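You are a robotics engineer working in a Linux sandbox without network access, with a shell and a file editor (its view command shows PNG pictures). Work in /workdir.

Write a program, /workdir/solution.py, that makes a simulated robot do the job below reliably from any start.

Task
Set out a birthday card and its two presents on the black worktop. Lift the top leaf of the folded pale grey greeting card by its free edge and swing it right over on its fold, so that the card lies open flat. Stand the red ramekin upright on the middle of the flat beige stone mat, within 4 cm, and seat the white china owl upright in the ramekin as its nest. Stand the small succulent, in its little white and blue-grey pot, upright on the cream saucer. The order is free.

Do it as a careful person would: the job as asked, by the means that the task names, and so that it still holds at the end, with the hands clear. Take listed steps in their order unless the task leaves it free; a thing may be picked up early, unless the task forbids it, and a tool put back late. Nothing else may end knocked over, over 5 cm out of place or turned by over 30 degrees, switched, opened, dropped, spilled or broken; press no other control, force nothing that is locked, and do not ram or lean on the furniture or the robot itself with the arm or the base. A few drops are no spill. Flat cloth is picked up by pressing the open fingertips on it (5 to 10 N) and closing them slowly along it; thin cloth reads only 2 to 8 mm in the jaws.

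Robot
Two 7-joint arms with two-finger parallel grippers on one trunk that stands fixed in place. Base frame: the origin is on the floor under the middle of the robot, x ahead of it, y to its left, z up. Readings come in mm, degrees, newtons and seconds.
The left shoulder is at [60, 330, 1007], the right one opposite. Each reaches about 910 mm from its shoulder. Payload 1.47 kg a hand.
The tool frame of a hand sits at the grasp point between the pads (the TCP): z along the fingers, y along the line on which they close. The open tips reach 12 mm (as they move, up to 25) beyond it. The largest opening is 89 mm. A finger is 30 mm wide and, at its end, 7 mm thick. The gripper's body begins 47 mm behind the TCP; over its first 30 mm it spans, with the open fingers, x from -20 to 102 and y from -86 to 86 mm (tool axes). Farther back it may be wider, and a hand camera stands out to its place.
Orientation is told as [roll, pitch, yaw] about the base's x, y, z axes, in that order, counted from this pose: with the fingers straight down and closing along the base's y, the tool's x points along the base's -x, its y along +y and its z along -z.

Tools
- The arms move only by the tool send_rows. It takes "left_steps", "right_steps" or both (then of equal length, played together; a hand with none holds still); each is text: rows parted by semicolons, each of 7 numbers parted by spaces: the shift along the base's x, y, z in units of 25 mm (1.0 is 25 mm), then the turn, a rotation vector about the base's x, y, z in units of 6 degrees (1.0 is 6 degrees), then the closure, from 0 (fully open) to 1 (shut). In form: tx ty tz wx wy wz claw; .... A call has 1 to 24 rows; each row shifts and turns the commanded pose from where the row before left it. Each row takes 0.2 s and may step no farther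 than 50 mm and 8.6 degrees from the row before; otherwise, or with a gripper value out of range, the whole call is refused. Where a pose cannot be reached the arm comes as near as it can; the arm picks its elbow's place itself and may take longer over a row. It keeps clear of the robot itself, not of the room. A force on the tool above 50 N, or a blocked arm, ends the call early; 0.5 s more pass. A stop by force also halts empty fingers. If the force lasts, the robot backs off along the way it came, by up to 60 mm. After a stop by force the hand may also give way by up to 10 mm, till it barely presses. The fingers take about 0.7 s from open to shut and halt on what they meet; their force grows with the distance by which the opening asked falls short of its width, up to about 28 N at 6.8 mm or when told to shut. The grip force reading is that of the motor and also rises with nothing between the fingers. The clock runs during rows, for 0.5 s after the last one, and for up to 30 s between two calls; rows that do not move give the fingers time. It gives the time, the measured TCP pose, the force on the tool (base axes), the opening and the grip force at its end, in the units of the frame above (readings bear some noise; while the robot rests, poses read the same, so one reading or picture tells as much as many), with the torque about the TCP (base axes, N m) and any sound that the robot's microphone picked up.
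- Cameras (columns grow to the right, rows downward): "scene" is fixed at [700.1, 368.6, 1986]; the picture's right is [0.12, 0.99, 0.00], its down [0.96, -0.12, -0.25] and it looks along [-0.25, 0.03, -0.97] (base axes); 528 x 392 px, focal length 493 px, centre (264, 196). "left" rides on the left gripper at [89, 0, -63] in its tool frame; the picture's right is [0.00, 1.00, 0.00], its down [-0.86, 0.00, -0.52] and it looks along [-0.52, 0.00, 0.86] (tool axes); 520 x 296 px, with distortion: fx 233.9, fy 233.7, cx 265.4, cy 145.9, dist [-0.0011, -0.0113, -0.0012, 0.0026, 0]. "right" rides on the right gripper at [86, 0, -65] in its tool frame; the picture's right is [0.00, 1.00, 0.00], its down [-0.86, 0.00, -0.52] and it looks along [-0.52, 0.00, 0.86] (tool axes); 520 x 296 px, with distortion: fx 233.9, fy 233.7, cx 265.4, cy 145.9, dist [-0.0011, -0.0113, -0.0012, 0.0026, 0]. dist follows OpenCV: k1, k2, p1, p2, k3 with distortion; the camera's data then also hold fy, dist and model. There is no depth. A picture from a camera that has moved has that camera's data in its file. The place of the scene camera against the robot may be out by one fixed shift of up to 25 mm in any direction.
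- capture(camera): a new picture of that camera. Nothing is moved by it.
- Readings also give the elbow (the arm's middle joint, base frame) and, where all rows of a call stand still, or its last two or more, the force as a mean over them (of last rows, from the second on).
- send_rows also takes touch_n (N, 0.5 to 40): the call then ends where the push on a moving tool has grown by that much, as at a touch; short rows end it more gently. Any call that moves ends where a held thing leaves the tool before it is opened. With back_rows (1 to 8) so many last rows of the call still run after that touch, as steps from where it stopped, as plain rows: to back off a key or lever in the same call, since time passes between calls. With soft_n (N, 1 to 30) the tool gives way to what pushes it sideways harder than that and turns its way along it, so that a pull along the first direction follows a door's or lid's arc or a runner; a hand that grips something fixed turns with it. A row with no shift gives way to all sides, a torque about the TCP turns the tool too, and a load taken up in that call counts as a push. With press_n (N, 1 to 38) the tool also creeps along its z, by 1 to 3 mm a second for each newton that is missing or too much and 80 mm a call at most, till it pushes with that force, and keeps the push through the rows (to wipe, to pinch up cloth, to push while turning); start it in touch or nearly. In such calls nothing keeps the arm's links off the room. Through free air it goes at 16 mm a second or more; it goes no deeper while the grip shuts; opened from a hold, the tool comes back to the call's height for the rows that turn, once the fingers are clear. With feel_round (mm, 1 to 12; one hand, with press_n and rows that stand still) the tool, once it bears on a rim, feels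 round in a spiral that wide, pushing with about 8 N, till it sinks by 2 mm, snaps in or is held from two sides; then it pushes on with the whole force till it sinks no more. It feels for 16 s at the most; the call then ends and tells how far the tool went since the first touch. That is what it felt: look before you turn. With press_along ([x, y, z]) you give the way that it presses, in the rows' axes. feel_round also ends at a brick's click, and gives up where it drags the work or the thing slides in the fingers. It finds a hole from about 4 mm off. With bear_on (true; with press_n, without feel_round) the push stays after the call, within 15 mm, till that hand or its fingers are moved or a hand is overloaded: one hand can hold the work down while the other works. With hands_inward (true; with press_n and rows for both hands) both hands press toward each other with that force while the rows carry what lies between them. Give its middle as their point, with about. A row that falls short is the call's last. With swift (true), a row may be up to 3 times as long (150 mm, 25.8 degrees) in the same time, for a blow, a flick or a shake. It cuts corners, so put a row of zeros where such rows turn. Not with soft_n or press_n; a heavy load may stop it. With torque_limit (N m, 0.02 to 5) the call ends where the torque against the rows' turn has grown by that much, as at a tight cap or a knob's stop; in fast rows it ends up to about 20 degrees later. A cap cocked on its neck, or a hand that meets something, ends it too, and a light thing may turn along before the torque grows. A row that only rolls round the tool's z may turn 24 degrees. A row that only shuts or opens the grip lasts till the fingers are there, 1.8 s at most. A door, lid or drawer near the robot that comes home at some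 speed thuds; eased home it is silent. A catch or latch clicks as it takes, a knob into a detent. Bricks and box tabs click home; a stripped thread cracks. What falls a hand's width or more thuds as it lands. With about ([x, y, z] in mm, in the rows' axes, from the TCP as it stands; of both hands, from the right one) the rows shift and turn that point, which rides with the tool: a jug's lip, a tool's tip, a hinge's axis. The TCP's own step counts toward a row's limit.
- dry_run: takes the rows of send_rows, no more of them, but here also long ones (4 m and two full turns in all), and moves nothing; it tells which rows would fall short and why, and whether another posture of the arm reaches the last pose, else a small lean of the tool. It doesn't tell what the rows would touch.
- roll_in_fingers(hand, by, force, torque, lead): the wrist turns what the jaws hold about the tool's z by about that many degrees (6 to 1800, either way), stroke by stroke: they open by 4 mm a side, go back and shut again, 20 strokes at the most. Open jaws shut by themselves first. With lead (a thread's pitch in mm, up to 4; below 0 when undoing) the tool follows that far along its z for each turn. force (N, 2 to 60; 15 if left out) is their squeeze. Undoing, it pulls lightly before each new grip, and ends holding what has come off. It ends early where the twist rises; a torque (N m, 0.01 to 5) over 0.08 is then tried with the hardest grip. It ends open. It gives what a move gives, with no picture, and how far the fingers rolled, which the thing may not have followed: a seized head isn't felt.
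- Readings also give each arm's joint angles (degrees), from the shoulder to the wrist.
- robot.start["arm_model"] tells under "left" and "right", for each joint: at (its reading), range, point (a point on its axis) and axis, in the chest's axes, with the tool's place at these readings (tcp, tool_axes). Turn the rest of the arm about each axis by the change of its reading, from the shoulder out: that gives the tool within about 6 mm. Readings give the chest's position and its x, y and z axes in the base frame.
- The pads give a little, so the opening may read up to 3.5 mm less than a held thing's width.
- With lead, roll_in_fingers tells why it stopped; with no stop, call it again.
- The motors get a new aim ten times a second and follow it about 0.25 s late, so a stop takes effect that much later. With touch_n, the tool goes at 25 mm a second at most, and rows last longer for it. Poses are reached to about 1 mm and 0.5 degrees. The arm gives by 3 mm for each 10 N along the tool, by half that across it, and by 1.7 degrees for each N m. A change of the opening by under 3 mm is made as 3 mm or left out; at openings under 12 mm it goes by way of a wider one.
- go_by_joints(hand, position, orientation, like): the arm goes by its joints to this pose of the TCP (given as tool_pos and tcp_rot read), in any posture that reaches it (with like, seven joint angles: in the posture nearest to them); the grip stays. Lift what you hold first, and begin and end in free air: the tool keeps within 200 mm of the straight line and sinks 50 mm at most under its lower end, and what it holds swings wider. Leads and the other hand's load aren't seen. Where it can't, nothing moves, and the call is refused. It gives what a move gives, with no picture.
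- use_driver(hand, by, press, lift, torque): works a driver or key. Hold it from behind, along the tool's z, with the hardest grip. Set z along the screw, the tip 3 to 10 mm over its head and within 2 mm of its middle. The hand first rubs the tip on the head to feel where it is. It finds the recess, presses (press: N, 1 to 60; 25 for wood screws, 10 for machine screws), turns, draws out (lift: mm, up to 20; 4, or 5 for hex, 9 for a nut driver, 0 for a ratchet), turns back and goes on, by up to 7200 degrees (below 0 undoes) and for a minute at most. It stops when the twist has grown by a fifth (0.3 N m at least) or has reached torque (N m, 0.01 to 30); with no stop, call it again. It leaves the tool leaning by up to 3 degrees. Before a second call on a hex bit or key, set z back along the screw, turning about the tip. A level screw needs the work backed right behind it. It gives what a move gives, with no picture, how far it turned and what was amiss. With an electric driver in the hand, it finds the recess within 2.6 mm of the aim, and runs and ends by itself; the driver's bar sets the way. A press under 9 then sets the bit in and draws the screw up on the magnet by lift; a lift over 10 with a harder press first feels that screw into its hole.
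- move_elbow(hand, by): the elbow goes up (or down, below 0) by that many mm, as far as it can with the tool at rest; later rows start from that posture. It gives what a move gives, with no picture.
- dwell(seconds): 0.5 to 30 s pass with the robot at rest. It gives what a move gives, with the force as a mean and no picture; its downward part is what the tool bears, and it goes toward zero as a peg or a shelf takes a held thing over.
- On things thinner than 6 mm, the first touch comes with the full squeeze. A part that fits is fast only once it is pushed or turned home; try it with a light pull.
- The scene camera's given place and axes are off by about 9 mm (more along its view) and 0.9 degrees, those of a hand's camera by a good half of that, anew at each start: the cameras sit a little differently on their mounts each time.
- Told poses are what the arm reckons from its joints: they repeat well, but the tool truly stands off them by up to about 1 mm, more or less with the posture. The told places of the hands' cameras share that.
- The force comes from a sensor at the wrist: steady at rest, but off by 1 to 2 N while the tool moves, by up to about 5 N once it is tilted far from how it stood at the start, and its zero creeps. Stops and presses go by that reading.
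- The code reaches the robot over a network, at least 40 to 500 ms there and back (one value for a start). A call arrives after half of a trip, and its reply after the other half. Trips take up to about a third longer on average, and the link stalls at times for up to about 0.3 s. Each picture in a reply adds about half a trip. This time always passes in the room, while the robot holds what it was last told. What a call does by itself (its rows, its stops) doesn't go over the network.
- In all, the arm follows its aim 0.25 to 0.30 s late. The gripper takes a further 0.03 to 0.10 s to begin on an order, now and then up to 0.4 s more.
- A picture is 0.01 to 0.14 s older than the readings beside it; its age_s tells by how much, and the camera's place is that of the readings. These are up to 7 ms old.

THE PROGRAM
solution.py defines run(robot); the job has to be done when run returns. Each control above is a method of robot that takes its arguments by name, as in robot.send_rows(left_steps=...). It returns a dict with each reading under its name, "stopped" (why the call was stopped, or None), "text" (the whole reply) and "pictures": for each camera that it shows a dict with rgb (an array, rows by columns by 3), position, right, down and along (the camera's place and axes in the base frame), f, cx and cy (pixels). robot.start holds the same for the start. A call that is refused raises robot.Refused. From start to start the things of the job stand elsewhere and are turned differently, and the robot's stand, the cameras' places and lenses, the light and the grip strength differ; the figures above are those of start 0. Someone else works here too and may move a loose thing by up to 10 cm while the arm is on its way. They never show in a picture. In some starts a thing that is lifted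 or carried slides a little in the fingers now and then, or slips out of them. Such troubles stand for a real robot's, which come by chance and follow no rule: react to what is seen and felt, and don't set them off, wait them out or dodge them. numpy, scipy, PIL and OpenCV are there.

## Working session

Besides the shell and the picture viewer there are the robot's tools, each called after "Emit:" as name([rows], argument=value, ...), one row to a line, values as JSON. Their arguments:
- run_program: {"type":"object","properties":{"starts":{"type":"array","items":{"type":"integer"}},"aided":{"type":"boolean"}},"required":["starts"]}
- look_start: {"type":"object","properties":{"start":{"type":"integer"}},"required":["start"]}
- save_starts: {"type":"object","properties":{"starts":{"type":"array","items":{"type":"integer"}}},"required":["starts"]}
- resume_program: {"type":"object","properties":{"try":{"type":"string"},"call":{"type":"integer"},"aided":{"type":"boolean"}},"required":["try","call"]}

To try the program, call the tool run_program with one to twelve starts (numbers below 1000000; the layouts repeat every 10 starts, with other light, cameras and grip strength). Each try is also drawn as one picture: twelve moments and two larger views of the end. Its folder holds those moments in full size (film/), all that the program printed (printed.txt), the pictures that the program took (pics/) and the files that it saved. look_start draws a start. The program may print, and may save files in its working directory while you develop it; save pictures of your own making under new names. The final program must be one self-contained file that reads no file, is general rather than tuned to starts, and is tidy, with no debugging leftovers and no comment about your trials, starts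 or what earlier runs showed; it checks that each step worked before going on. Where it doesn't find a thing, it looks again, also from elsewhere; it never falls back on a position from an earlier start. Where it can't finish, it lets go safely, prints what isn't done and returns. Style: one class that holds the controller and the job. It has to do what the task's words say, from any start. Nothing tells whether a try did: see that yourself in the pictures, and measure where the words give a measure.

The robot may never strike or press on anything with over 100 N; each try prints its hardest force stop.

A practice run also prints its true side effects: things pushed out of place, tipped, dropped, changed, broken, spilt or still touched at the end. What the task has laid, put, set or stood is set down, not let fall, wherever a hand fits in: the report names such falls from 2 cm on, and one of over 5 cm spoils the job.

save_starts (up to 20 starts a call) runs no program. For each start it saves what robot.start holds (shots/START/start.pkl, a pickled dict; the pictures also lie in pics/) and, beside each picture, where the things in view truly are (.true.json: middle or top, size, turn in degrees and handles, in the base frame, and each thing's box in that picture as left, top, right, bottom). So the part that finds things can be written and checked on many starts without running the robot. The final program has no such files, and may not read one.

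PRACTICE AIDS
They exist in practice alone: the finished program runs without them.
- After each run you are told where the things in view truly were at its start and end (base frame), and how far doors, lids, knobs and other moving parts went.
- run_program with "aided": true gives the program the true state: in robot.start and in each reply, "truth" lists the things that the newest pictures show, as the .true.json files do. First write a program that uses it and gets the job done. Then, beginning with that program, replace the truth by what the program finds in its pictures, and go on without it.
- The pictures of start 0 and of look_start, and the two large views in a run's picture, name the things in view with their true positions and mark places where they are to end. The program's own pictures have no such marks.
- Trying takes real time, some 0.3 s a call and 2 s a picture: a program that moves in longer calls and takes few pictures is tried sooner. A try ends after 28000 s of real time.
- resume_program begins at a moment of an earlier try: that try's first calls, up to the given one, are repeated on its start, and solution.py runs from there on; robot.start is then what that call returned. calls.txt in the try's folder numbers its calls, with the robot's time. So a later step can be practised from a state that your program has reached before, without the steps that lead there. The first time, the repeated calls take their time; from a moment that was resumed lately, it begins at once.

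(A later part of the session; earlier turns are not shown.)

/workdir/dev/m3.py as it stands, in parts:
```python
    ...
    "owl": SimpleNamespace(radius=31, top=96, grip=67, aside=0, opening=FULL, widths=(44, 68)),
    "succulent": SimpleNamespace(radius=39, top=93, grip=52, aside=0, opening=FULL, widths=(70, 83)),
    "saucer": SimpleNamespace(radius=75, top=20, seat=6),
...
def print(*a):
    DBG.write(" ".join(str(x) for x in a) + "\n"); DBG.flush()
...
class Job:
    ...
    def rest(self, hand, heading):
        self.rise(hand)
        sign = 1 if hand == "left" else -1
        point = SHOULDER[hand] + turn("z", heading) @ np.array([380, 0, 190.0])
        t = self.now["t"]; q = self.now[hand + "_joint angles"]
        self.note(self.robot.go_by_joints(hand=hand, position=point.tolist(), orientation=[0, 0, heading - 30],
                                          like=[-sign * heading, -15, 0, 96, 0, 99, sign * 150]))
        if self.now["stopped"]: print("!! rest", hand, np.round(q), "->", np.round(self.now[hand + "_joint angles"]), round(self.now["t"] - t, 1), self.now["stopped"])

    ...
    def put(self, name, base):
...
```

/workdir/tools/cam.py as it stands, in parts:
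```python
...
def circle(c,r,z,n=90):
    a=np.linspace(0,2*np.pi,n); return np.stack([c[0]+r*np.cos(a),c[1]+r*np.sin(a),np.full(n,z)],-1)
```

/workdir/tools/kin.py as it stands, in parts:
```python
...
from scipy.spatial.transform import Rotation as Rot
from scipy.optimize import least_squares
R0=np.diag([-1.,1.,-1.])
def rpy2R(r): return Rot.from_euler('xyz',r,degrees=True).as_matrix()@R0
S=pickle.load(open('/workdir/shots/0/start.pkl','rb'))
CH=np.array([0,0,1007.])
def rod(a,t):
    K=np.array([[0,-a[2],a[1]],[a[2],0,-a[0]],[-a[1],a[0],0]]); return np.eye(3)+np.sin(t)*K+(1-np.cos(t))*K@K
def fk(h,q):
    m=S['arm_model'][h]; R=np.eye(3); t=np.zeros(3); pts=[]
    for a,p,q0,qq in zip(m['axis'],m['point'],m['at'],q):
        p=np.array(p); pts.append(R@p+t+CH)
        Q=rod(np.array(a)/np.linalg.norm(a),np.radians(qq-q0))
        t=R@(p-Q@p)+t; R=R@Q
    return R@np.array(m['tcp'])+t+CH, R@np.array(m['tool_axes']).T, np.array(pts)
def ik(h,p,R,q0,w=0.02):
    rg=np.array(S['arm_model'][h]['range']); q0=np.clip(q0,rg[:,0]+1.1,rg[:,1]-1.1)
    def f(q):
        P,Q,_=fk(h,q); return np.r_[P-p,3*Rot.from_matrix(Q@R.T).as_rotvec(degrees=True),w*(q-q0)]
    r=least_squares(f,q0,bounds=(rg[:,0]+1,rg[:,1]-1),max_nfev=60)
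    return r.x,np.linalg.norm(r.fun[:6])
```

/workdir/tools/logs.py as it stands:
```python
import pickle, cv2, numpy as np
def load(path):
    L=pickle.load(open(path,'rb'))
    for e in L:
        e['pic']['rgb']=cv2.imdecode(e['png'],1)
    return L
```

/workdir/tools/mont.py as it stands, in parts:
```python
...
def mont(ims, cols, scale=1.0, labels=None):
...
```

View /workdir/view/a.png

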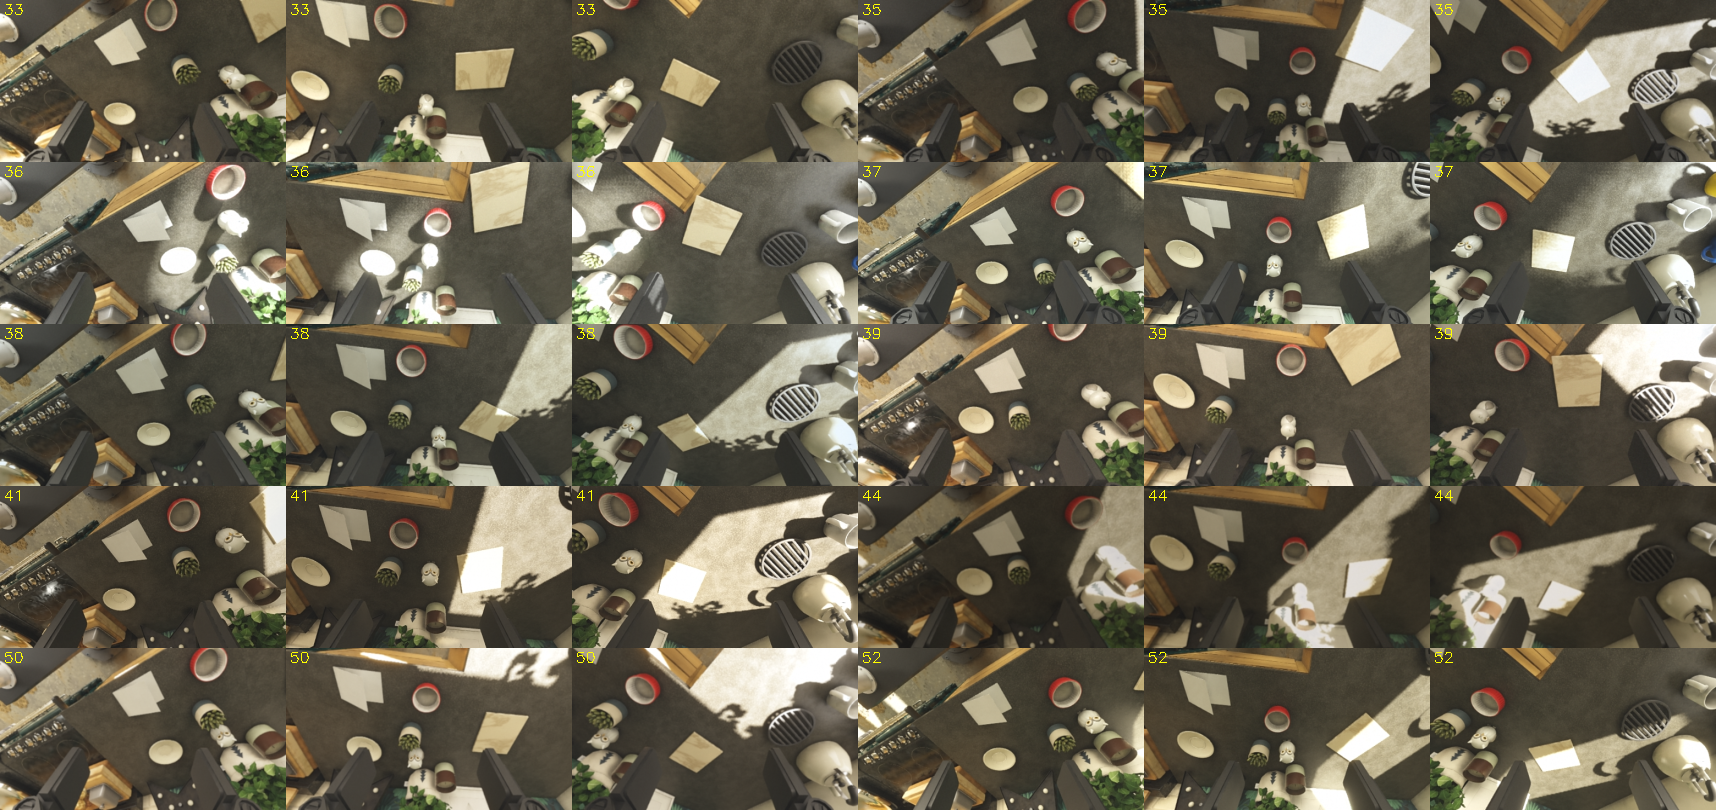

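```bash
cd /workdir && cat > dev/vis.py <<'E'
import itertools
import cv2
import numpy as np
from types import SimpleNamespace
from scipy.spatial.transform import Rotation

TABLE = 910.0
UP = np.array([0.0, 0.0, 1.0])
LEAF, SPINE = 147.0, 105.0
MAT = (200.0, 165.0, 8.0)
PALE, RED, BLUE = range(3)
P = dict(sig=1.3, eps=0.015, head=(66, 27.5), body=(30, 29.5), rb=41.0, rt=44.5, rin=42.5, zin=46, sr=39, band=30, sin=36, sz=70, dr=75, dz=20)


def make_view(picture, hand, opening):
    lens = np.array([[picture["f"], 0, picture["cx"]], [0, picture.get("fy", picture["f"]), picture["cy"]], [0, 0, 1.0]])
    size = picture["rgb"].shape[1::-1]
    maps = cv2.initUndistortRectifyMap(lens, np.array(picture.get("dist", np.zeros(5))), None, lens, size, cv2.CV_32FC1)
    rgb = cv2.remap(picture["rgb"].astype(np.float32), *maps, cv2.INTER_LINEAR, borderMode=cv2.BORDER_REPLICATE)
    view = SimpleNamespace(eye=np.array(picture["position"], float), lens=lens, rgb=rgb,
                           axes=np.array([picture[k] for k in ("right", "down", "along")], float))
    free = np.zeros(size[::-1], np.float32)
    free[3:-3, 3:-3] = 1
    tip = 26 - opening ** 2 / 650
    for side in (-1, 1):
        finger = np.array([(x, side * (opening / 2 + y), z) for x in (-17, 17) for y, z in ((-2, tip), (11, tip), (-2, -50), (44, -50))])
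        cv2.fillConvexPoly(free, cv2.convexHull(project(view, hand[0] + finger @ hand[1].T)[0].astype(np.int32)), 0)
    r, g, b = np.moveaxis(rgb, 2, 0)
    level = cv2.GaussianBlur(rgb.mean(2), (0, 0), 4) + 25
    layers = []
    for layer in (rgb.min(2), r - g, b - r):
        smooth = cv2.GaussianBlur(layer, (0, 0), P["sig"])
        slope = np.dstack(np.gradient(smooth)[::-1]) / level[..., None]
        peak = cv2.dilate(np.linalg.norm(slope, axis=2), np.ones((7, 7)))
        layers.append(np.dstack([slope / (peak[..., None] + P["eps"]), np.ones_like(free)]) * free[..., None])
    view.edges = np.vstack(layers)
    view.height = size[1]
    return view


def project(view, points):
    local = (points - view.eye) @ view.axes.T
    flat = local[..., :2] / local[..., 2:].clip(1)
    return flat * view.lens.diagonal()[:2] + view.lens[:2, 2], flat


def round_outline(name, eye):
    """Edges of a round thing at the origin, for eyes at (away, 0, height)."""
    away, height = eye
    zero = np.zeros_like(away)
    parts = []

    def arc(radius, z, first, last, count, layer, sign=1):
        a = first + (last - first) * (np.arange(count) + 0.5) / count + zero
        parts.append((np.stack([radius * np.cos(a), radius * np.sin(a), z + 0 * a], -1),
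                      sign * np.stack([-np.sin(a), np.cos(a), 0 * a], -1), 1.0 * (last > first) + 0 * a, layer))

    def wall(low, high, count, layer):
        (r0, z0), (r1, z1) = low, high
        graze = np.arccos(((r0 + (r1 - r0) / (z1 - z0) * (height - z0)) / away).clip(-1, 1))
        t = (np.arange(count) + 0.5) / count + zero
        for side in (-1, 1):
            out = np.stack([np.cos(graze) + 0 * t, side * np.sin(graze) + 0 * t, 0 * t], -1)
            along = (r1 - r0) * out + (z1 - z0) * UP
            parts.append((r0 * out + z0 * UP + t[..., None] * along, side * along, 1.0 * (graze > 0.5) + 0 * t, layer))
        return graze

    def ball(one, other, count):
        ray, ray2 = (np.stack([-away, zero, z - height], -1) for z in (one[0], other[0]))
        reach = np.linalg.norm(ray, axis=-1, keepdims=True)
        across = np.array([0, 1.0, 0])
        up = np.cross(across, ray / reach)
        a = (np.arange(count) * 2 * np.pi / count)[:, None]
        rim = ray + one[1] / np.sqrt(1 - (one[1] / reach) ** 2) * (np.cos(a) * across + np.sin(a) * up)
        miss = np.linalg.norm(np.cross(rim, ray2), axis=-1) / np.linalg.norm(rim, axis=-1)
        parts.append((rim - ray + one[0] * UP, np.sin(a) * across - np.cos(a) * up, 1.0 * (miss > other[1]), PALE))

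    if name == "ramekin":
        graze = wall((P["rb"], 2), (P["rt"] - 1, 42), 3, RED)
        arc(P["rb"], 2, -graze, graze, 10, RED)
        arc(P["rin"], P["zin"], -np.pi / 2, np.pi / 2, 12, RED, -1)
        arc(P["rin"], P["zin"], np.pi / 2, 3 * np.pi / 2, 12, PALE)
    elif name == "succulent":
        graze = wall((P["sr"], P["band"]), (P["sr"], P["sz"]), 5, PALE)
        arc(P["sr"], 1, -graze, graze, 6, BLUE)
        arc(P["sr"], P["band"], -graze, graze, 12, PALE)
        arc(P["sin"], P["sz"], -1.5, 1.5, 8, PALE, -1)
    elif name == "saucer":
        arc(P["dr"], P["dz"], -np.pi, np.pi, 40, PALE)
    else:
        ball(P["head"], P["body"], 28)
        ball(P["body"], P["head"], 28)
    points, tangents, shown, layers = zip(*parts)
    return (*(np.concatenate(x, 1) for x in (points, tangents, shown)), np.repeat(layers, [s.shape[1] for s in shown]))


def sheet(corners, count):
    corners = np.array(corners, float)
    sides = np.roll(corners, -1, 0) - corners
    t = (np.arange(count) + 0.5) / count
    return (corners[:, None] + t[:, None] * sides[:, None]).reshape(-1, 3), np.repeat(sides, count, 0)


def card_outline(eye, angle):
    flat, along = (x[:24] for x in sheet([(SPINE / 2, 0, 0), (SPINE / 2, LEAF, 0), (-SPINE / 2, LEAF, 0), (-SPINE / 2, 0, 0)], 8))
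    folds = [Rotation.from_rotvec(np.outer(a, [1, 0, 0]), degrees=True).as_matrix() for a in (0 * angle, angle)]
    points, tangents, shown = [], [], []
    for own, other in (folds, folds[::-1]):
        edge = flat @ own.transpose(0, 2, 1)
        source, target = eye[:, None] @ other, edge @ other
        hit = source + (target - source) * (source[..., 2:] / (source - target + 1e-6)[..., 2:])
        facing = (eye * own[..., 2]).sum(1)
        points.append(edge)
        tangents.append(np.sign(facing)[:, None, None] * along @ own.transpose(0, 2, 1))
        shown.append((np.abs(hit[..., 0]) > SPINE / 2) | (np.abs(hit[..., 1] - LEAF / 2) > LEAF / 2))
    hinge = np.linspace(-0.44, 0.44, 8)[:, None] * [SPINE, 0, 0] + 0 * eye[:, None]
    points.append(hinge)
    tangents.append(0 * hinge + [1, 0, 0])
    shown.append(np.repeat(facing[:, None] > 0, 8, 1))
    return *(np.concatenate(x, 1) for x in (points, tangents, shown)), PALE


def outline(name, poses, eye):
    offset = eye - poses[:, :3]
    heading = np.radians(poses[:, 3]) if name in ("mat", "card") else np.arctan2(offset[:, 1], offset[:, 0])
    frames = Rotation.from_rotvec(np.outer(heading, UP)).as_matrix()
    local = (offset[:, None] @ frames)[:, 0]
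    if name == "mat":
        x, y, z = MAT[0] / 2, MAT[1] / 2, MAT[2]
        points, tangents, shown, layers = *sheet([(x, y, z), (-x, y, z), (-x, -y, z), (x, -y, z)], 10), 1.0, PALE
    elif name == "card":
        points, tangents, shown, layers = card_outline(local, poses[:, 4])
    else:
        points, tangents, shown, layers = round_outline(name, (local[:, :1] + 1e-3, local[:, 2:]))
    back = frames.transpose(0, 2, 1)
    return poses[:, None, :3] + points @ back, tangents @ back, shown, layers


def match(name, poses, views):
    if len(poses) > 4000:
        return np.concatenate([match(name, poses[k:k + 4000], views) for k in range(0, len(poses), 4000)])
    total = seen = whole = 0
    for view in views:
        points, tangents, shown, layers = outline(name, poses, view.eye)
        pixels, flat = project(view, points)
        along = tangents @ view.axes.T
        du, dv = np.moveaxis(along[..., :2] - flat * along[..., 2:], -1, 0)
        u, v = pixels[..., 0].clip(0, 2000), pixels[..., 1].clip(0, view.height - 1) + view.height * layers
        gu, gv, free = np.moveaxis(cv2.remap(view.edges, u.astype(np.float32), v.astype(np.float32), cv2.INTER_LINEAR), -1, 0)
        fit = (gu * dv - gv * du) / (np.hypot(du, dv) + 1e-6)
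        total = total + (shown * fit ** 3 / (gu * gu + gv * gv + 1e-6)).sum(1)
        seen = seen + (shown * free).sum(1)
        whole = np.maximum(whole, (shown + 0 * free).sum(1))
    return total / np.maximum(seen, 0.75 * whole + 1)


def refine(name, pose, steps, views):
    moves = np.array(list(itertools.product(*[(0, -s, s) if s else (0,) for s in steps])))
    scale = 0.5
    for _ in range(40):
        scores = match(name, pose + scale * moves, views)
        pose = pose + scale * moves[scores.argmax()]
        if scores.argmax() == 0:
            scale /= 2
            if scale < 0.05:
                break
    return pose, scores.max()


def search(name, centre, spans, steps, views, keep=6):
    axes = [c + s * np.arange(-(w // s), w // s + 1) if s else [c] for c, w, s in zip(centre, spans, steps)]
    poses = np.stack(np.meshgrid(*axes, indexing="ij"), -1).reshape(-1, 5)
    scores = match(name, poses, views)
    found = []
    for _ in range(keep):
        best = poses[scores.argmax()]
        found.append(refine(name, best, steps, views))
        scores[(np.abs(poses - best) <= 2.5 * np.array(steps)).all(1)] = -1
    return sorted(found, key=lambda f: -f[1])
E
cat > tools/ev.py <<'E'
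import sys,glob,time; sys.path[:0]=['/workdir/tools','/workdir/dev']
from logs import *; from mont import mont
import vis; from vis import *
np.set_printoptions(suppress=True,precision=1,linewidth=200)
def tpose(t,n):
    if n=='card':
        l=t['leaf']; return np.array([*l['pivot'][:2],TABLE+1,np.degrees(np.arctan2(l['axis'][1],l['axis'][0])),l['now']])
    o=t[n]; z=o['foot_top_z'][0]
    if n=='saucer': z=TABLE
    return np.array([*o['centre'][:2],z,o['yaw'] if n=='mat' else 0,0])
def hand(e):
    s=e['state']; c=e['cam']
    return np.array(s[c+'_tool_pos']),Rotation.from_euler('xyz',s[c+'_tcp_rot'],degrees=True).as_matrix()@np.diag([-1.,1,-1])
def V(e): return make_view(e['pic'],hand(e),e['state'][e['cam']+'_grip_width'])
def draw(v,items,scale=2):
    im=v.rgb.clip(0,255).astype(np.uint8)[...,::-1].copy()
    m=v.edges[:v.height,:,2]<0.5; im[m]=im[m]*0.6+np.array([80,0,0])
    im=cv2.resize(im,None,fx=scale,fy=scale,interpolation=cv2.INTER_CUBIC)
    for n,p,col in items:
        Pt,T,sh,lay=outline(n,p[None],v.eye); uv=project(v,Pt)[0][0]; sh=(sh+0*Pt[...,0])[0]
        for q,s in zip(uv,sh):
            if s and abs(q).max()<3000: cv2.circle(im,tuple(((q+.5)*scale).astype(int)),2,col,-1)
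    return im
NAMES=['ramekin','owl','succulent','saucer','mat','card']
E
cat > /tmp/t.py <<'E'
import sys; sys.path.insert(0,'/workdir/tools')
from ev import *
L=load('runs/009_start50/log.pkl')
ims=[]
for tag in ['survey','hover ramekin','between ramekin','hover owl','between owl','hover succulent','between succulent','placed owl','card a','card near','card raised','placed succulent']:
    e=[x for x in L if x['tag']==tag][0]; v=V(e)
    it=[(n,tpose(e['truth'],n),(0,255,0)) for n in NAMES if (n if n!='card' else 'leaf') in e['truth']]
    ims.append(draw(v,it)); print(tag,{n:round(match(n,p[None],[v])[0],2) for n,p,_ in it})
cv2.imwrite('view/a.png',mont(ims,3,0.55))
E
python3 /tmp/t.py | sed 's/np.float64//g'
```

```text
survey {'ramekin': (0.08), 'owl': (-0.36), 'succulent': (0.18), 'saucer': (0.19), 'mat': (0.0), 'card': (0.35)}
hover ramekin {'ramekin': (-0.16), 'owl': (-0.07), 'succulent': (0.14), 'saucer': (0.0), 'mat': (-0.01), 'card': (0.4)}
between ramekin {'ramekin': (0.01), 'owl': (0.0), 'succulent': (0.0), 'saucer': (0.0), 'mat': (0.0), 'card': (0.0)}
hover owl {'ramekin': (0.0), 'owl': (-0.11), 'succulent': (-0.01), 'saucer': (0.1), 'mat': (0.0), 'card': (0.0)}
between owl {'ramekin': (0.0), 'owl': (-0.02), 'succulent': (-0.01), 'saucer': (0.0), 'mat': (0.0), 'card': (0.0)}
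hover succulent {'ramekin': (0.0), 'owl': (0.0), 'succulent': (0.07), 'saucer': (0.09), 'mat': (0.0), 'card': (0.01)}
between succulent {'ramekin': (0.0), 'owl': (0.0), 'succulent': (0.12), 'saucer': (0.0), 'mat': (0.0), 'card': (0.0)}
placed owl {'ramekin': (0.04), 'owl': (-0.17), 'succulent': (0.0), 'saucer': (0.0), 'mat': (0.06), 'card': (0.0)}
card a {'ramekin': (0.0), 'owl': (0.0), 'succulent': (0.0), 'saucer': (-0.06), 'mat': (0.0), 'card': (0.1)}
card near {'ramekin': (0.0), 'owl': (0.0), 'succulent': (0.01), 'saucer': (0.05), 'mat': (0.0), 'card': (0.03)}
card raised {'ramekin': (0.0), 'owl': (0.0), 'succulent': (0.0), 'saucer': (0.0), 'mat': (0.0), 'card': (0.0)}
placed succulent {'ramekin': (0.0), 'owl': (0.0), 'succulent': (0.03), 'saucer': (-0.05), 'mat': (0.0), 'card': (0.0)}
```

View /workdir/view/a.png

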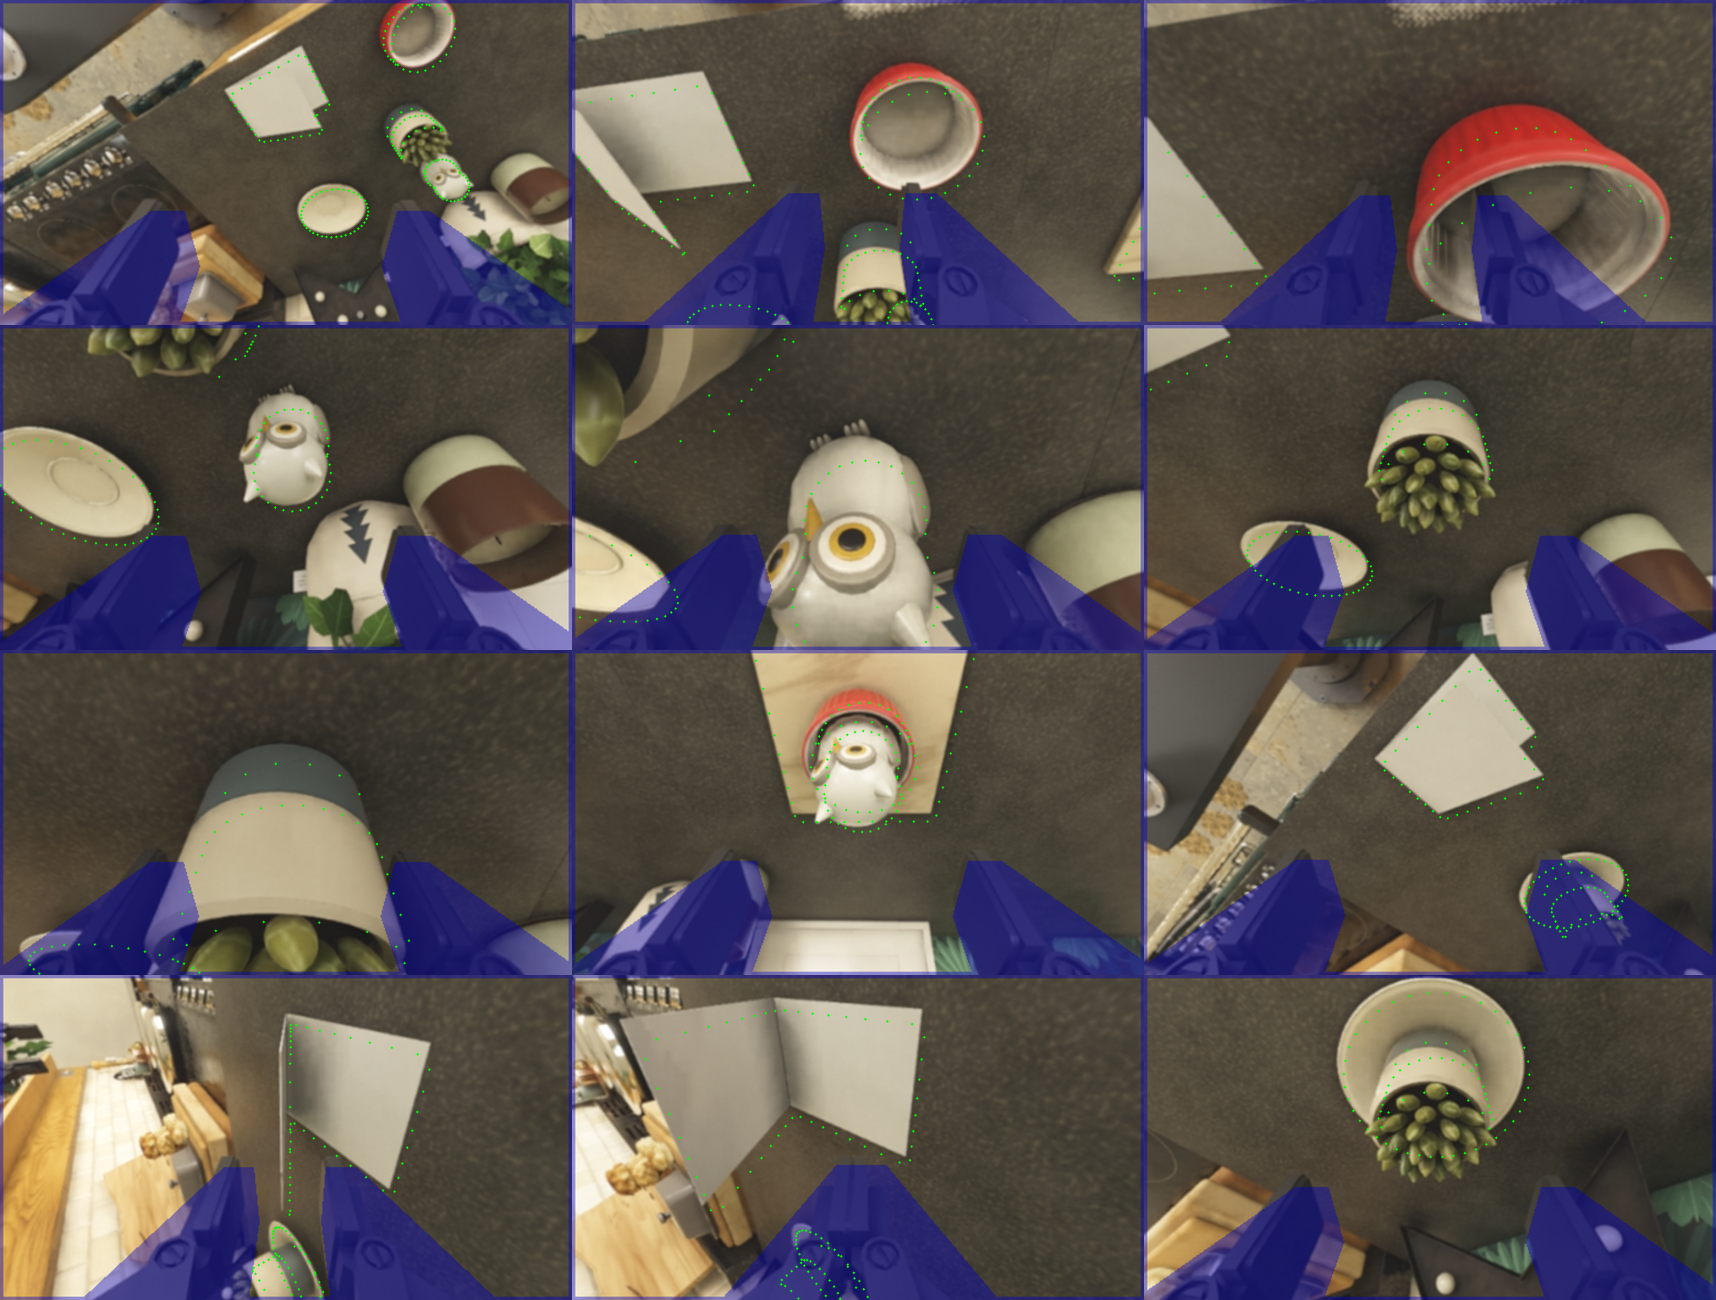

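```bash
cd /workdir && sed -i 's/np.sin(a) \* across - np.cos(a) \* up, 1.0/np.cos(a) * up - np.sin(a) * across, 1.0/' dev/vis.py && python3 - <<'E'
s=open('dev/vis.py').read()
s=s.replace('''def make_view(picture, hand, opening):''','''def placed(picture, mount):
    axes = np.array([picture[k] for k in ("right", "down", "along")], float)
    return picture["position"] + mount[:3] @ axes, Rotation.from_rotvec(mount[3:], degrees=True).as_matrix() @ axes


def make_view(picture, hand, opening, mount=np.zeros(6)):''')
s=s.replace('''    view = SimpleNamespace(eye=np.array(picture["position"], float), lens=lens, rgb=rgb,
                           axes=np.array([picture[k] for k in ("right", "down", "along")], float))''','''    view = SimpleNamespace(lens=lens, rgb=rgb, picture=picture)
    view.eye, view.axes = placed(picture, mount)''')
open('dev/vis.py','w').write(s)
s=open('tools/ev.py').read()
s=s.replace("def V(e): return make_view(e['pic'],hand(e),e['state'][e['cam']+'_grip_width'])","def V(e,m=np.zeros(6)): return make_view(e['pic'],hand(e),e['state'][e['cam']+'_grip_width'],m)")
s+='''
import pickle,os
MOUNT=pickle.load(open('/workdir/dev/mounts.pkl','rb')) if os.path.exists('/workdir/dev/mounts.pkl') else {}
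RUNS=sorted(glob.glob('/workdir/runs/00[89]_*'))
'''
open('tools/ev.py','w').write(s)
E
cat > tools/truemount.py <<'E'
from ev import *
from scipy.optimize import minimize
for d in (sys.argv[1:] or RUNS):
    d=os.path.abspath(d)
    L=[e for e in load(d+'/log.pkl') if e['cam']=='left']
    it=[]
    for e in L:
        t=e['tag']
        ns=['card','saucer','mat'] if t in('survey','calib') else ['card'] if t in('card a','card b','card raised','card near') else [t.split()[1]] if t.startswith('target') else []
        if ns: it.append((V(e),[(n,tpose(e['truth'],n)[None]) for n in ns if (n if n!='card' else 'leaf') in e['truth']]))
    def f(m):
        s=0
        for v,ns in it:
            v.eye,v.axes=placed(v.picture,m)
            for n,p in ns: s+=match(n,p,[v])[0]
        return -s
    g=[np.array([x,y,0,0,0,0.]) for x in range(-9,10,3) for y in range(-9,10,3)]
    m=min(g,key=f); S=np.array([1,1,1,.2,.2,.2])
    r=minimize(lambda x:f(x*S),m/S,method='Powell',options=dict(xtol=.02,ftol=1e-4,maxfev=700))
    MOUNT[d]=r.x*S; print(d[-12:],np.round(r.x*S,2).tolist(),round(-r.fun,1),round(-f(np.zeros(6)),1),flush=True)
pickle.dump(MOUNT,open('/workdir/dev/mounts.pkl','wb'))
E
time python3 tools/truemount.py
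```

```text
/008_start20 [-5.8, 0.35, -0.61, 0.22, -0.21, -0.16] 14.7 6.5
/008_start32 [-2.42, -3.59, 3.79, 0.5, 0.05, -0.46] 12.9 10.0
/008_start33 [2.17, 5.16, -0.32, 0.1, -0.09, 0.74] 9.1 2.3
/009_start33 [2.09, 4.67, -0.17, 0.1, -0.12, 0.78] 14.4 4.2
/009_start35 [-0.9, 1.92, -9.62, -0.16, 0.51, -0.6] 15.2 7.3
/009_start36 [-3.0, 0.43, 10.55, 0.08, 0.18, 0.2] 16.0 8.0
/009_start37 [-0.27, 7.24, -2.38, 0.22, -0.13, -0.29] 14.8 3.6
/009_start38 [-4.31, 1.92, 6.02, 0.31, 0.02, -0.11] 14.6 6.5
/009_start39 [0.58, 3.61, 2.43, 0.18, 0.62, 0.52] 15.2 3.0
/009_start41 [6.58, -2.86, 9.56, 0.36, 0.45, 0.58] 13.9 5.7
/009_start44 [-3.16, -3.74, 1.65, 1.01, -0.15, -0.22] 13.0 9.3
/009_start50 [4.84, 6.81, 2.75, 0.49, -0.13, 0.27] 14.8 1.9
/009_start52 [-1.79, -3.66, 0.03, 0.22, 0.27, -0.28] 12.5 6.7
real	2m20.236s
user	2m19.802s
sys	0m0.967s
```

```bash
cd /workdir && cat > /tmp/t.py <<'E'
import sys; sys.path.insert(0,'/workdir/tools')
from ev import *
from scipy.optimize import minimize
D={n:[] for n in NAMES}
for d in RUNS:
    for e in load(d+'/log.pkl'):
        if e['cam']!='left': continue
        t=e['tag'].split()
        n=t[1] if t[0] in('hover','between','target') else 'ramekin' if t[0]=='calib' else None
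        if n:
            v=V(e,MOUNT[d]); v.rgb=None; v.picture=None; D[n].append((v,tpose(e['truth'],n)[None]))
def opt(n,get,put):
    def f(x):
        put(x); return -np.mean([match(n,p,[v])[0] for v,p in D[n]])
    x0=np.array(get(),float); f0=f(x0)
    r=minimize(f,x0,method='Nelder-Mead',options=dict(initial_simplex=np.vstack([x0,x0+1.5*np.eye(len(x0))]),xatol=.1,fatol=1e-3)); put(r.x); print(n,x0,round(f0,3),'->',r.x,round(r.fun,3))
P=vis.P
def ks(*k): return (lambda:[P[i] for i in k]),(lambda x:P.update(zip(k,x)))
opt('ramekin',*ks('rb','rt','rin','zin'))
opt('succulent',*ks('sr','band','sin','sz'))
opt('saucer',*ks('dr','dz'))
opt('owl',lambda:[*P['head'],*P['body']],lambda x:P.update(head=x[:2],body=x[2:]))
E
time python3 /tmp/t.py
```

```text
ramekin [41.  44.5 42.5 46. ] -0.521 -> [42.8 46.5 42.4 46.8] -0.682
succulent [39. 30. 36. 70.] -0.335 -> [38.9 35.5 33.4 71.3] -0.524
saucer [75. 20.] -0.841 -> [74.9 20.1] -0.841
owl [66.  27.5 30.  29.5] -0.224 -> [67.3 30.6 27.3 31.5] -0.447
real	0m31.744s
user	0m28.365s
sys	0m4.132s
```

```bash
cd /workdir && sed -i 's/^P = dict.*/P = dict(sig=1.3, eps=0.015, head=(67, 30.5), body=(27, 31.5), rb=42.8, rt=46.5, rin=42.4, zin=46.8, sr=39, band=35.5, sin=33.5, sz=71, dr=75, dz=20)/' dev/vis.py && cat > /tmp/t.py <<'E'
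import sys; sys.path.insert(0,'/workdir/tools')
from ev import *
ims=[];lab=[]
for d in RUNS[3:]:
    L=load(d+'/log.pkl')
    for tag in ['hover owl','between owl','placed owl']:
        e=[x for x in L if x['tag']==tag][-1]; v=V(e,MOUNT[d]); p=tpose(e['truth'],'owl')
        im=draw(v,[('owl',p,(0,255,0))]); ims.append(im[:,260:780]); lab.append(f"{d[-2:]} {match('owl',p[None],[v])[0]:.2f}")
cv2.imwrite('view/a.png',mont(ims,6,0.55,lab))
E
python3 /tmp/t.py
```

```text
(no output)
```

View /workdir/view/a.png

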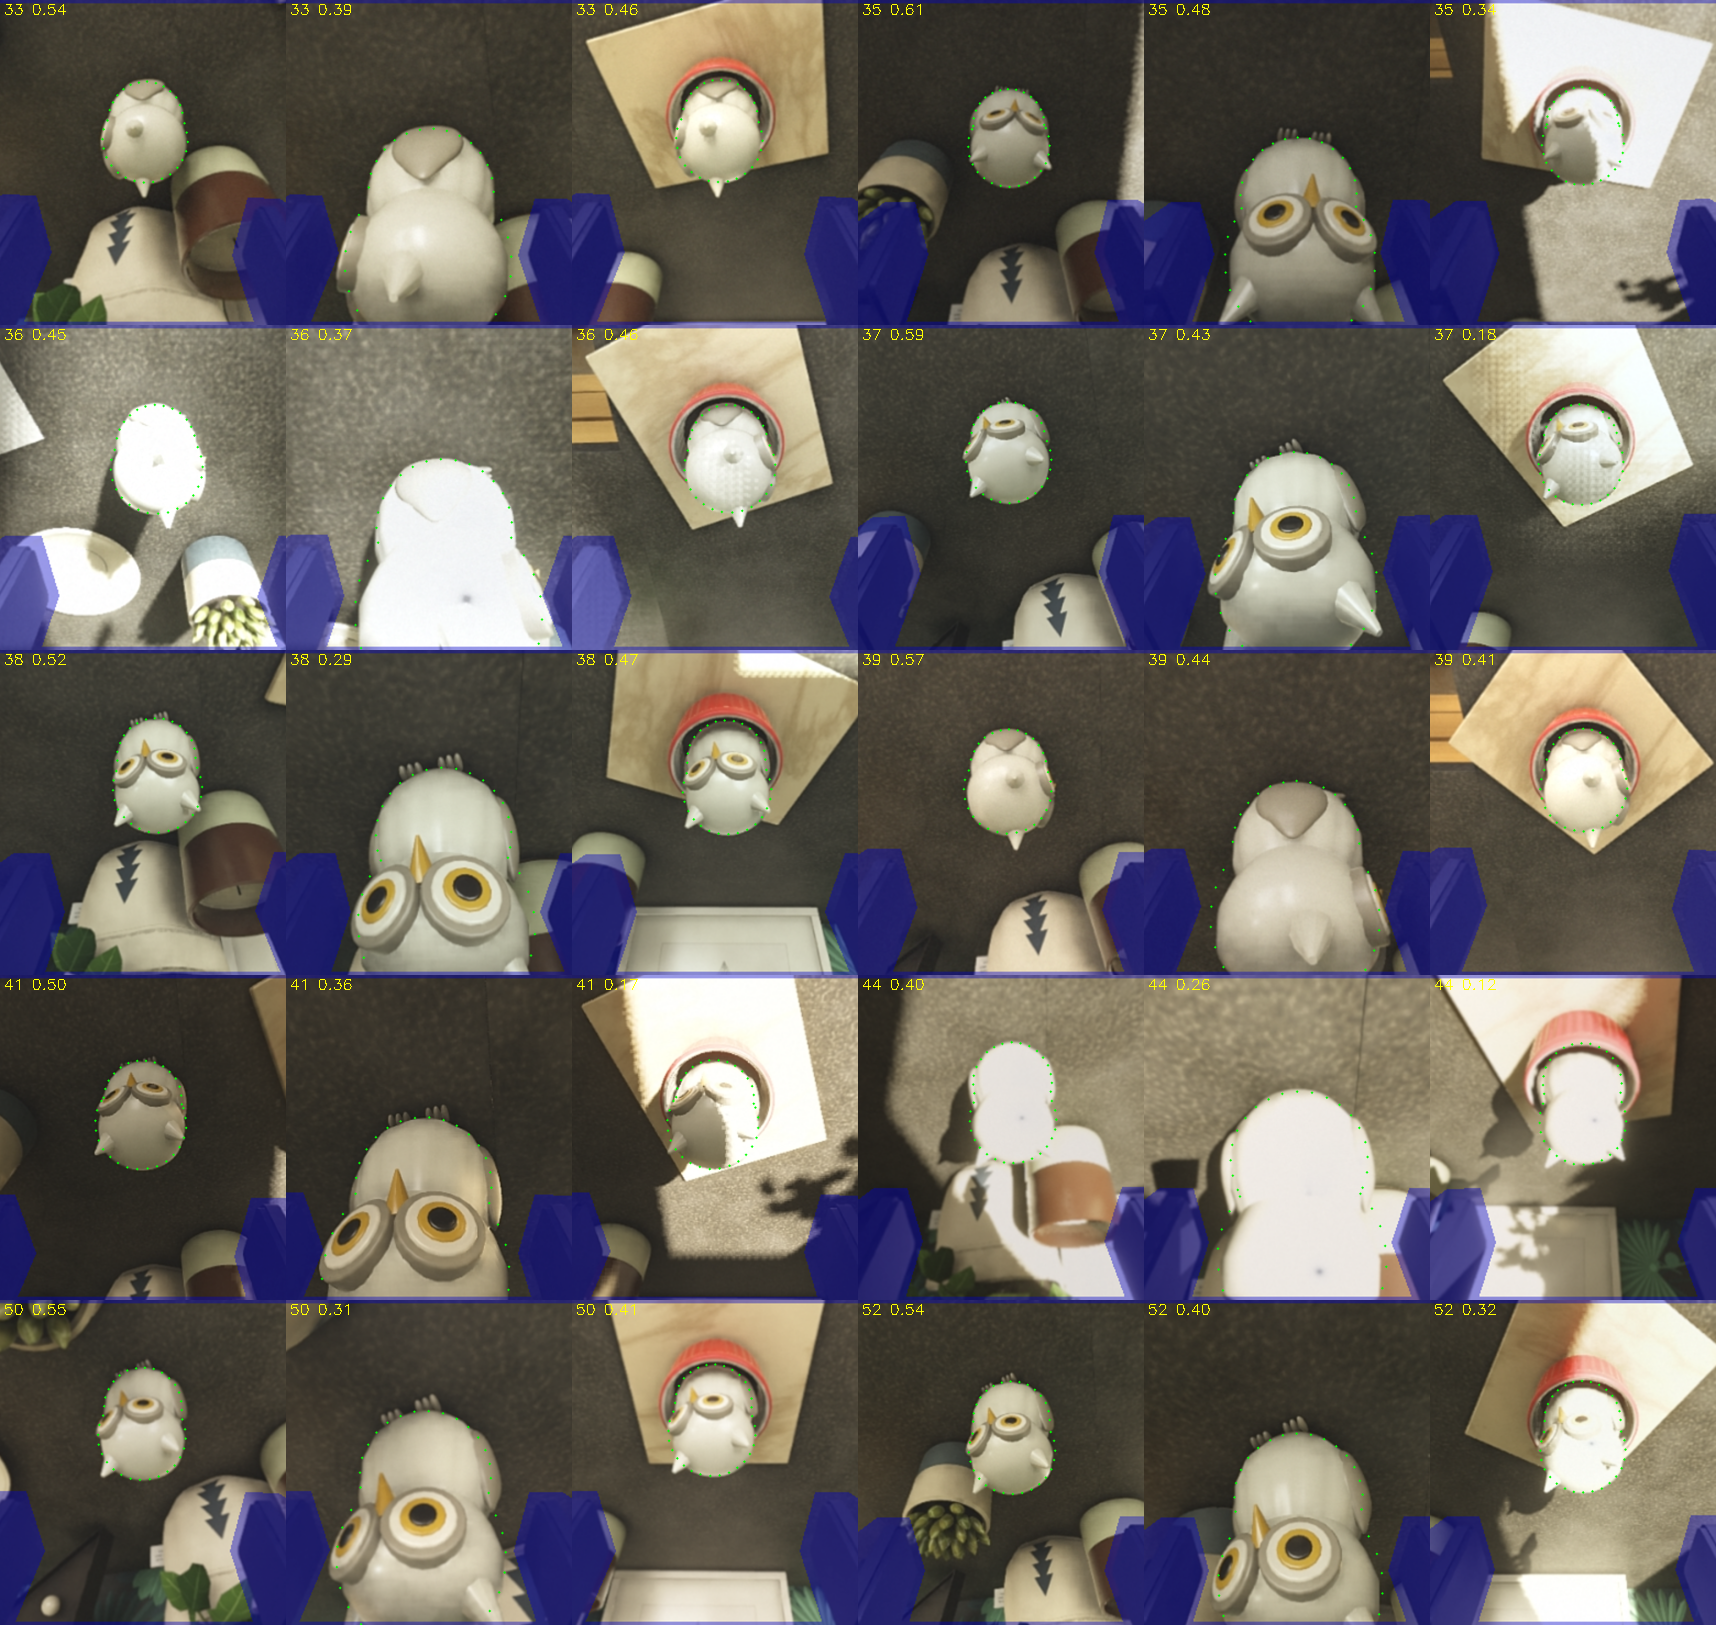

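```bash
cd /workdir && python3 - <<'E'
s=open('dev/vis.py').read()
s=s.replace('''    level = cv2.GaussianBlur(rgb.mean(2), (0, 0), 4) + 25
''','''    blur = max(P["sig"], 380 / max(view.eye[2] - TABLE, 110))
    level = cv2.GaussianBlur(rgb.mean(2), (0, 0), 3 * blur) + 25
''')
s=s.replace('''(0, 0), P["sig"])''','''(0, 0), blur)''')
s=s.replace('''[::-1]) / level[..., None]''','''[::-1]) * blur / level[..., None]''')
s=s.replace('''np.ones((7, 7)))''','''np.ones((2 * round(2.3 * blur) + 1,) * 2))''')
s=s.replace("eps=0.015","eps=0.02")
s+='''

from scipy.optimize import least_squares
def calibrate(views, foot):
    seen = []
    for view in views:
        pose, score = search("ramekin", [*foot, 0, 0], (24, 24, 12, 0, 0), (4, 4, 6, 0, 0), [view], 3)[0]
        seen.append(view.axes @ (pose[:3] + 35 * UP - view.eye))

    def misfit(x):
        errors = [x[:3] / 5, x[3:6] / 0.4]
        for view, local in zip(views, seen):
            eye, axes = placed(view.picture, x[:6])
            ray = local / np.linalg.norm(local)
            error = axes @ ([*x[6:], TABLE + 35] - eye) - local
            errors.append((error - 0.8 * ray * (ray @ error)) / 0.4)
        return np.concatenate(errors)
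    fit = least_squares(misfit, [0] * 6 + [*foot[:2]])
    return fit.x, fit.fun[6:]
'''
open('dev/vis.py','w').write(s)
E
cat > /tmp/t.py <<'E'
import sys; sys.path.insert(0,'/workdir/tools')
from ev import *
EST={}
for d in RUNS:
    L=[e for e in load(d+'/log.pkl') if e['cam']=='left']
    C=[e for e in L if e['tag']=='calib']; t=tpose(C[0]['truth'],'ramekin'); t0=time.time()
    x,res=calibrate([V(e) for e in C],t[:3]+[5,-5,0]); EST[d]=x[:6]
    out=f"{d[-6:]} dm {x[:6]-MOUNT[d]} dxy {x[6:]-t[:2]} res {abs(res).max():.1f} {time.time()-t0:.1f}s |"
    for tag,n in (('hover succulent','succulent'),('hover owl','owl'),('target saucer','saucer'),('card a','card')):
        E=[e for e in L if e['tag']==tag]
        if E:
            e=E[0]; p=tpose(e['truth'],n); q,s=search(n,p,(12,12,0,0,0),(4,4,0,2*(n=='card'),2*(n=='card')),[V(e,x[:6])],2)[0]
            out+=f" {n[:3]} {(q-p)[[0,1,3,4] if n=='card' else [0,1]]} {s:.2f}"
    print(out)
pickle.dump(EST,open('dev/est.pkl','wb'))
E
python3 /tmp/t.py
```

```text
tart20 dm [ 0.6 -0.  -0.5 -0.2  0.2 -0. ] dxy [-0.8 -0.6] res 0.4 0.8s | suc [-1.  -0.2] 0.75 owl [-0.2 -0.2] 0.62 sau [-1.2  0. ] 0.88 car [-0.8 -0.2  0.1  0.4] 0.81
tart32 dm [ 0.5  1.2  0.9 -0.3 -0.3  0. ] dxy [0.  1.5] res 2.7 0.7s | suc [0.8 0.8] 0.72 owl [1.  0.8] 0.63 sau [1.2 1.5] 0.88 car [1.5 1.  0.2 0.2] 0.85
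tart33 dm [-0.5 -1.   0.3 -0.1 -0.  -0.3] dxy [-0.9  1. ] res 0.7 0.8s | suc [-1.2  0. ] 0.71 owl [-0.8 -1. ] 0.59 sau [-1.5  0.5] 0.88
tart33 dm [-0.3 -0.4 -0.1 -0.1  0.  -0.2] dxy [-1.  1.] res 0.6 0.7s | suc [-1.  0.] 0.71 owl [-0.8 -0.8] 0.59 sau [-1.5  0.2] 0.88 car [-0.2  0.8  0.   0.4] 0.82
tart35 dm [-1.  -1.5  0.5  0.3 -0.3  0.1] dxy [-0.1  0.5] res 0.6 0.7s | suc [-0.8  0.8] 0.65 owl [0.2 0.8] 0.69 sau [-0.2  0.2] 0.86 car [0.8 0.2 0.2 0.1] 0.80
tart36 dm [ 0.1 -0.6  1.2  0.   0.1 -0.1] dxy [-0.2 -0.5] res 2.0 0.8s | suc [0.2 0. ] 0.72 owl [-0.2  1.2] 0.59 sau [ 0.  -0.5] 0.86 car [ 0.  -0.2  0.   0.4] 0.83
tart37 dm [-0.6 -0.4 -0.1 -0.  -0.1  0.1] dxy [-0.7 -0.1] res 0.6 0.7s | suc [-0.8  0.2] 0.73 owl [-0.2 -1. ] 0.65 sau [-0.5  0.2] 0.89 car [0.  0.  0.4 0.1] 0.81
tart38 dm [ 0.7 -0.   0.5 -0.2 -0.   0. ] dxy [0.7 0.2] res 0.7 0.8s | suc [0.8 0.5] 0.73 owl [0.5 0.2] 0.63 sau [0.  0.8] 0.88 car [0.8 0.8 0.2 0.5] 0.82
tart39 dm [-2.  -0.9  0.6 -0.1 -0.4 -0.3] dxy [-0.4  0.2] res 0.7 0.7s | suc [-1.   0.2] 0.62 owl [-0.8  0.5] 0.67 sau [-0.8  1. ] 0.86 car [-0.2  1.   0.   0.6] 0.83
tart41 dm [-1.6  0.6 -0.4 -0.4 -0.3 -0.4] dxy [-0.8  0.3] res 0.5 0.6s | suc [-0.8  0. ] 0.64 owl [-0.2  0. ] 0.64 sau [-0.8  1. ] 0.85 car [-0.8  1.5 -0.1  0.6] 0.84
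tart44 dm [ 0.1  2.5 -1.7 -0.7  0.1 -0.3] dxy [-1.  -0.6] res 1.6 0.6s | suc [-1.  0.] 0.61 owl [-1.   1.5] 0.47 sau [-0.5  1.2] 0.87 car [-0.5  1.8  0.1  1.1] 0.76
tart50 dm [-0.2  0.4 -0.2 -0.3 -0.1 -0. ] dxy [0.  0.7] res 0.9 0.7s | suc [-0.2  0.8] 0.73 owl [0.5 0.5] 0.63 sau [-0.5  1. ] 0.89 car [0.2 1.  0.2 0.4] 0.81
tart52 dm [-0.4  0.  -0.5 -0.3 -0.  -0. ] dxy [-1.   0.5] res 0.6 0.6s | suc [-1.   0.2] 0.69 owl [-0.2 -0.5] 0.60 sau [-1.2  0.5] 0.89 car [-0.8  0.5  0.1  0.2] 0.82
```

```bash
cd /workdir && cat > /tmp/t.py <<'E'
import sys; sys.path.insert(0,'/workdir/tools')
from ev import *
EST=pickle.load(open('dev/est.pkl','rb'))
for d in RUNS[3:]:
    L=[e for e in load(d+'/log.pkl') if e['cam']=='left']
    S=[e for e in L if e['tag']=='survey']; T=S[-1]['truth']
    out=d[-2:]
    def rep(n,F):
        p=tpose(T,n); ok=[s for q,s in F if np.hypot(*(q-p)[:2])<15]; bad=[(s,q) for q,s in F if np.hypot(*(q-p)[:2])>=15]
        return f" | {n[:3]} {max(ok,default=0):.2f}/{bad[0][0]:.2f}@{bad[0][1][:2].round().astype(int)}"
    c=[500,370,TABLE,0,0]
    out+=rep('ramekin',sorted(sum([search('ramekin',c,(300,540,0,0,0),(7,7,0,0,0),[V(e)],3) for e in S],[]),key=lambda f:-f[1]))
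    Vs=[V(e,EST[d]) for e in S]; ts=[]
    for n in NAMES:
        t0=time.time()
        if n=='mat': F=search(n,c,(300,540,0,90,0),(10,10,0,7.5,0),Vs)
        elif n=='card': F=search(n,[430,130,TABLE+1,0,32],(200,250,0,30,0),(8,8,0,5,3),Vs)
        else: F=search(n,c,(300,540,0,0,0),(7,7,0,0,0),Vs)
        out+=rep(n,F); ts.append(round(time.time()-t0,1))
    print(out,flush=True)
print(ts)
E
python3 /tmp/t.py
```

```text
33 | ram 0.74/0.41@[543 294] | ram 0.69/0.24@[782 523] | owl 0.62/0.34@[ 232 -172] | suc 0.70/0.27@[750 395] | sau 0.85/0.28@[346 167] | mat 0.79/0.45@[450 629] | car 0.81/0.33@[ 618 -128]
35 | ram 0.79/0.38@[705 423] | ram 0.72/0.24@[712 415] | owl 0.69/0.31@[635 249] | suc 0.70/0.35@[742 598] | sau 0.75/0.35@[ 576 -132] | mat 0.71/0.42@[328 746] | car 0.70/0.37@[262 224]
36 | ram 0.58/0.21@[ 678 -131] | ram 0.63/0.17@[ 682 -129] | owl 0.67/0.31@[707 404] | suc 0.56/0.43@[787 548] | sau 0.81/0.27@[ 622 -183] | mat 0.86/0.41@[289 629] | car 0.78/0.38@[620 180]
37 | ram 0.80/0.34@[745 245] | ram 0.77/0.30@[760 239] | owl 0.71/0.39@[732 251] | suc 0.73/0.43@[784 504] | sau 0.86/0.30@[217 864] | mat 0.84/0.45@[458 665] | car 0.77/0.31@[ 253 -104]
38 | ram 0.81/0.35@[591 337] | ram 0.76/0.21@[ 636 -125] | owl 0.63/0.28@[571 330] | suc 0.72/0.29@[790 454] | sau 0.86/0.23@[468 782] | mat 0.73/0.43@[608 691] | car 0.81/0.29@[263  98]
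39 | ram 0.78/0.32@[590 180] | ram 0.70/0.24@[595 180] | owl 0.67/0.30@[569 185] | suc 0.71/0.41@[738 548] | sau 0.83/0.24@[395 220] | mat 0.79/0.44@[230 222] | car 0.79/0.37@[262 246]
41 | ram 0.78/0.39@[570 308] | ram 0.71/0.22@[615  -4] | owl 0.64/0.29@[754 524] | suc 0.65/0.36@[735 502] | sau 0.84/0.26@[719 646] | mat 0.71/0.41@[695 661] | car 0.83/0.37@[259 223]
44 | ram 0.65/0.39@[558 208] | ram 0.50/0.25@[561 204] | owl 0.45/0.32@[533 201] | suc 0.62/0.35@[783 454] | sau 0.85/0.29@[528 770] | mat 0.74/0.41@[210 202] | car 0.75/0.36@[260 241]
50 | ram 0.80/0.29@[588 367] | ram 0.75/0.21@[ 626 -130] | owl 0.61/0.33@[637 165] | suc 0.73/0.46@[739 548] | sau 0.85/0.28@[245 604] | mat 0.81/0.45@[231 206] | car 0.79/0.35@[261 270]
52 | ram 0.81/0.39@[681 334] | ram 0.78/0.23@[651  88] | owl 0.69/0.29@[232 -40] | suc 0.71/0.36@[737 503] | sau 0.86/0.27@[585 766] | mat 0.75/0.48@[576 792] | car 0.79/0.37@[259 224]
[1.4, 2.5, 1.3, 1.4, 11.5, 6.6]
```

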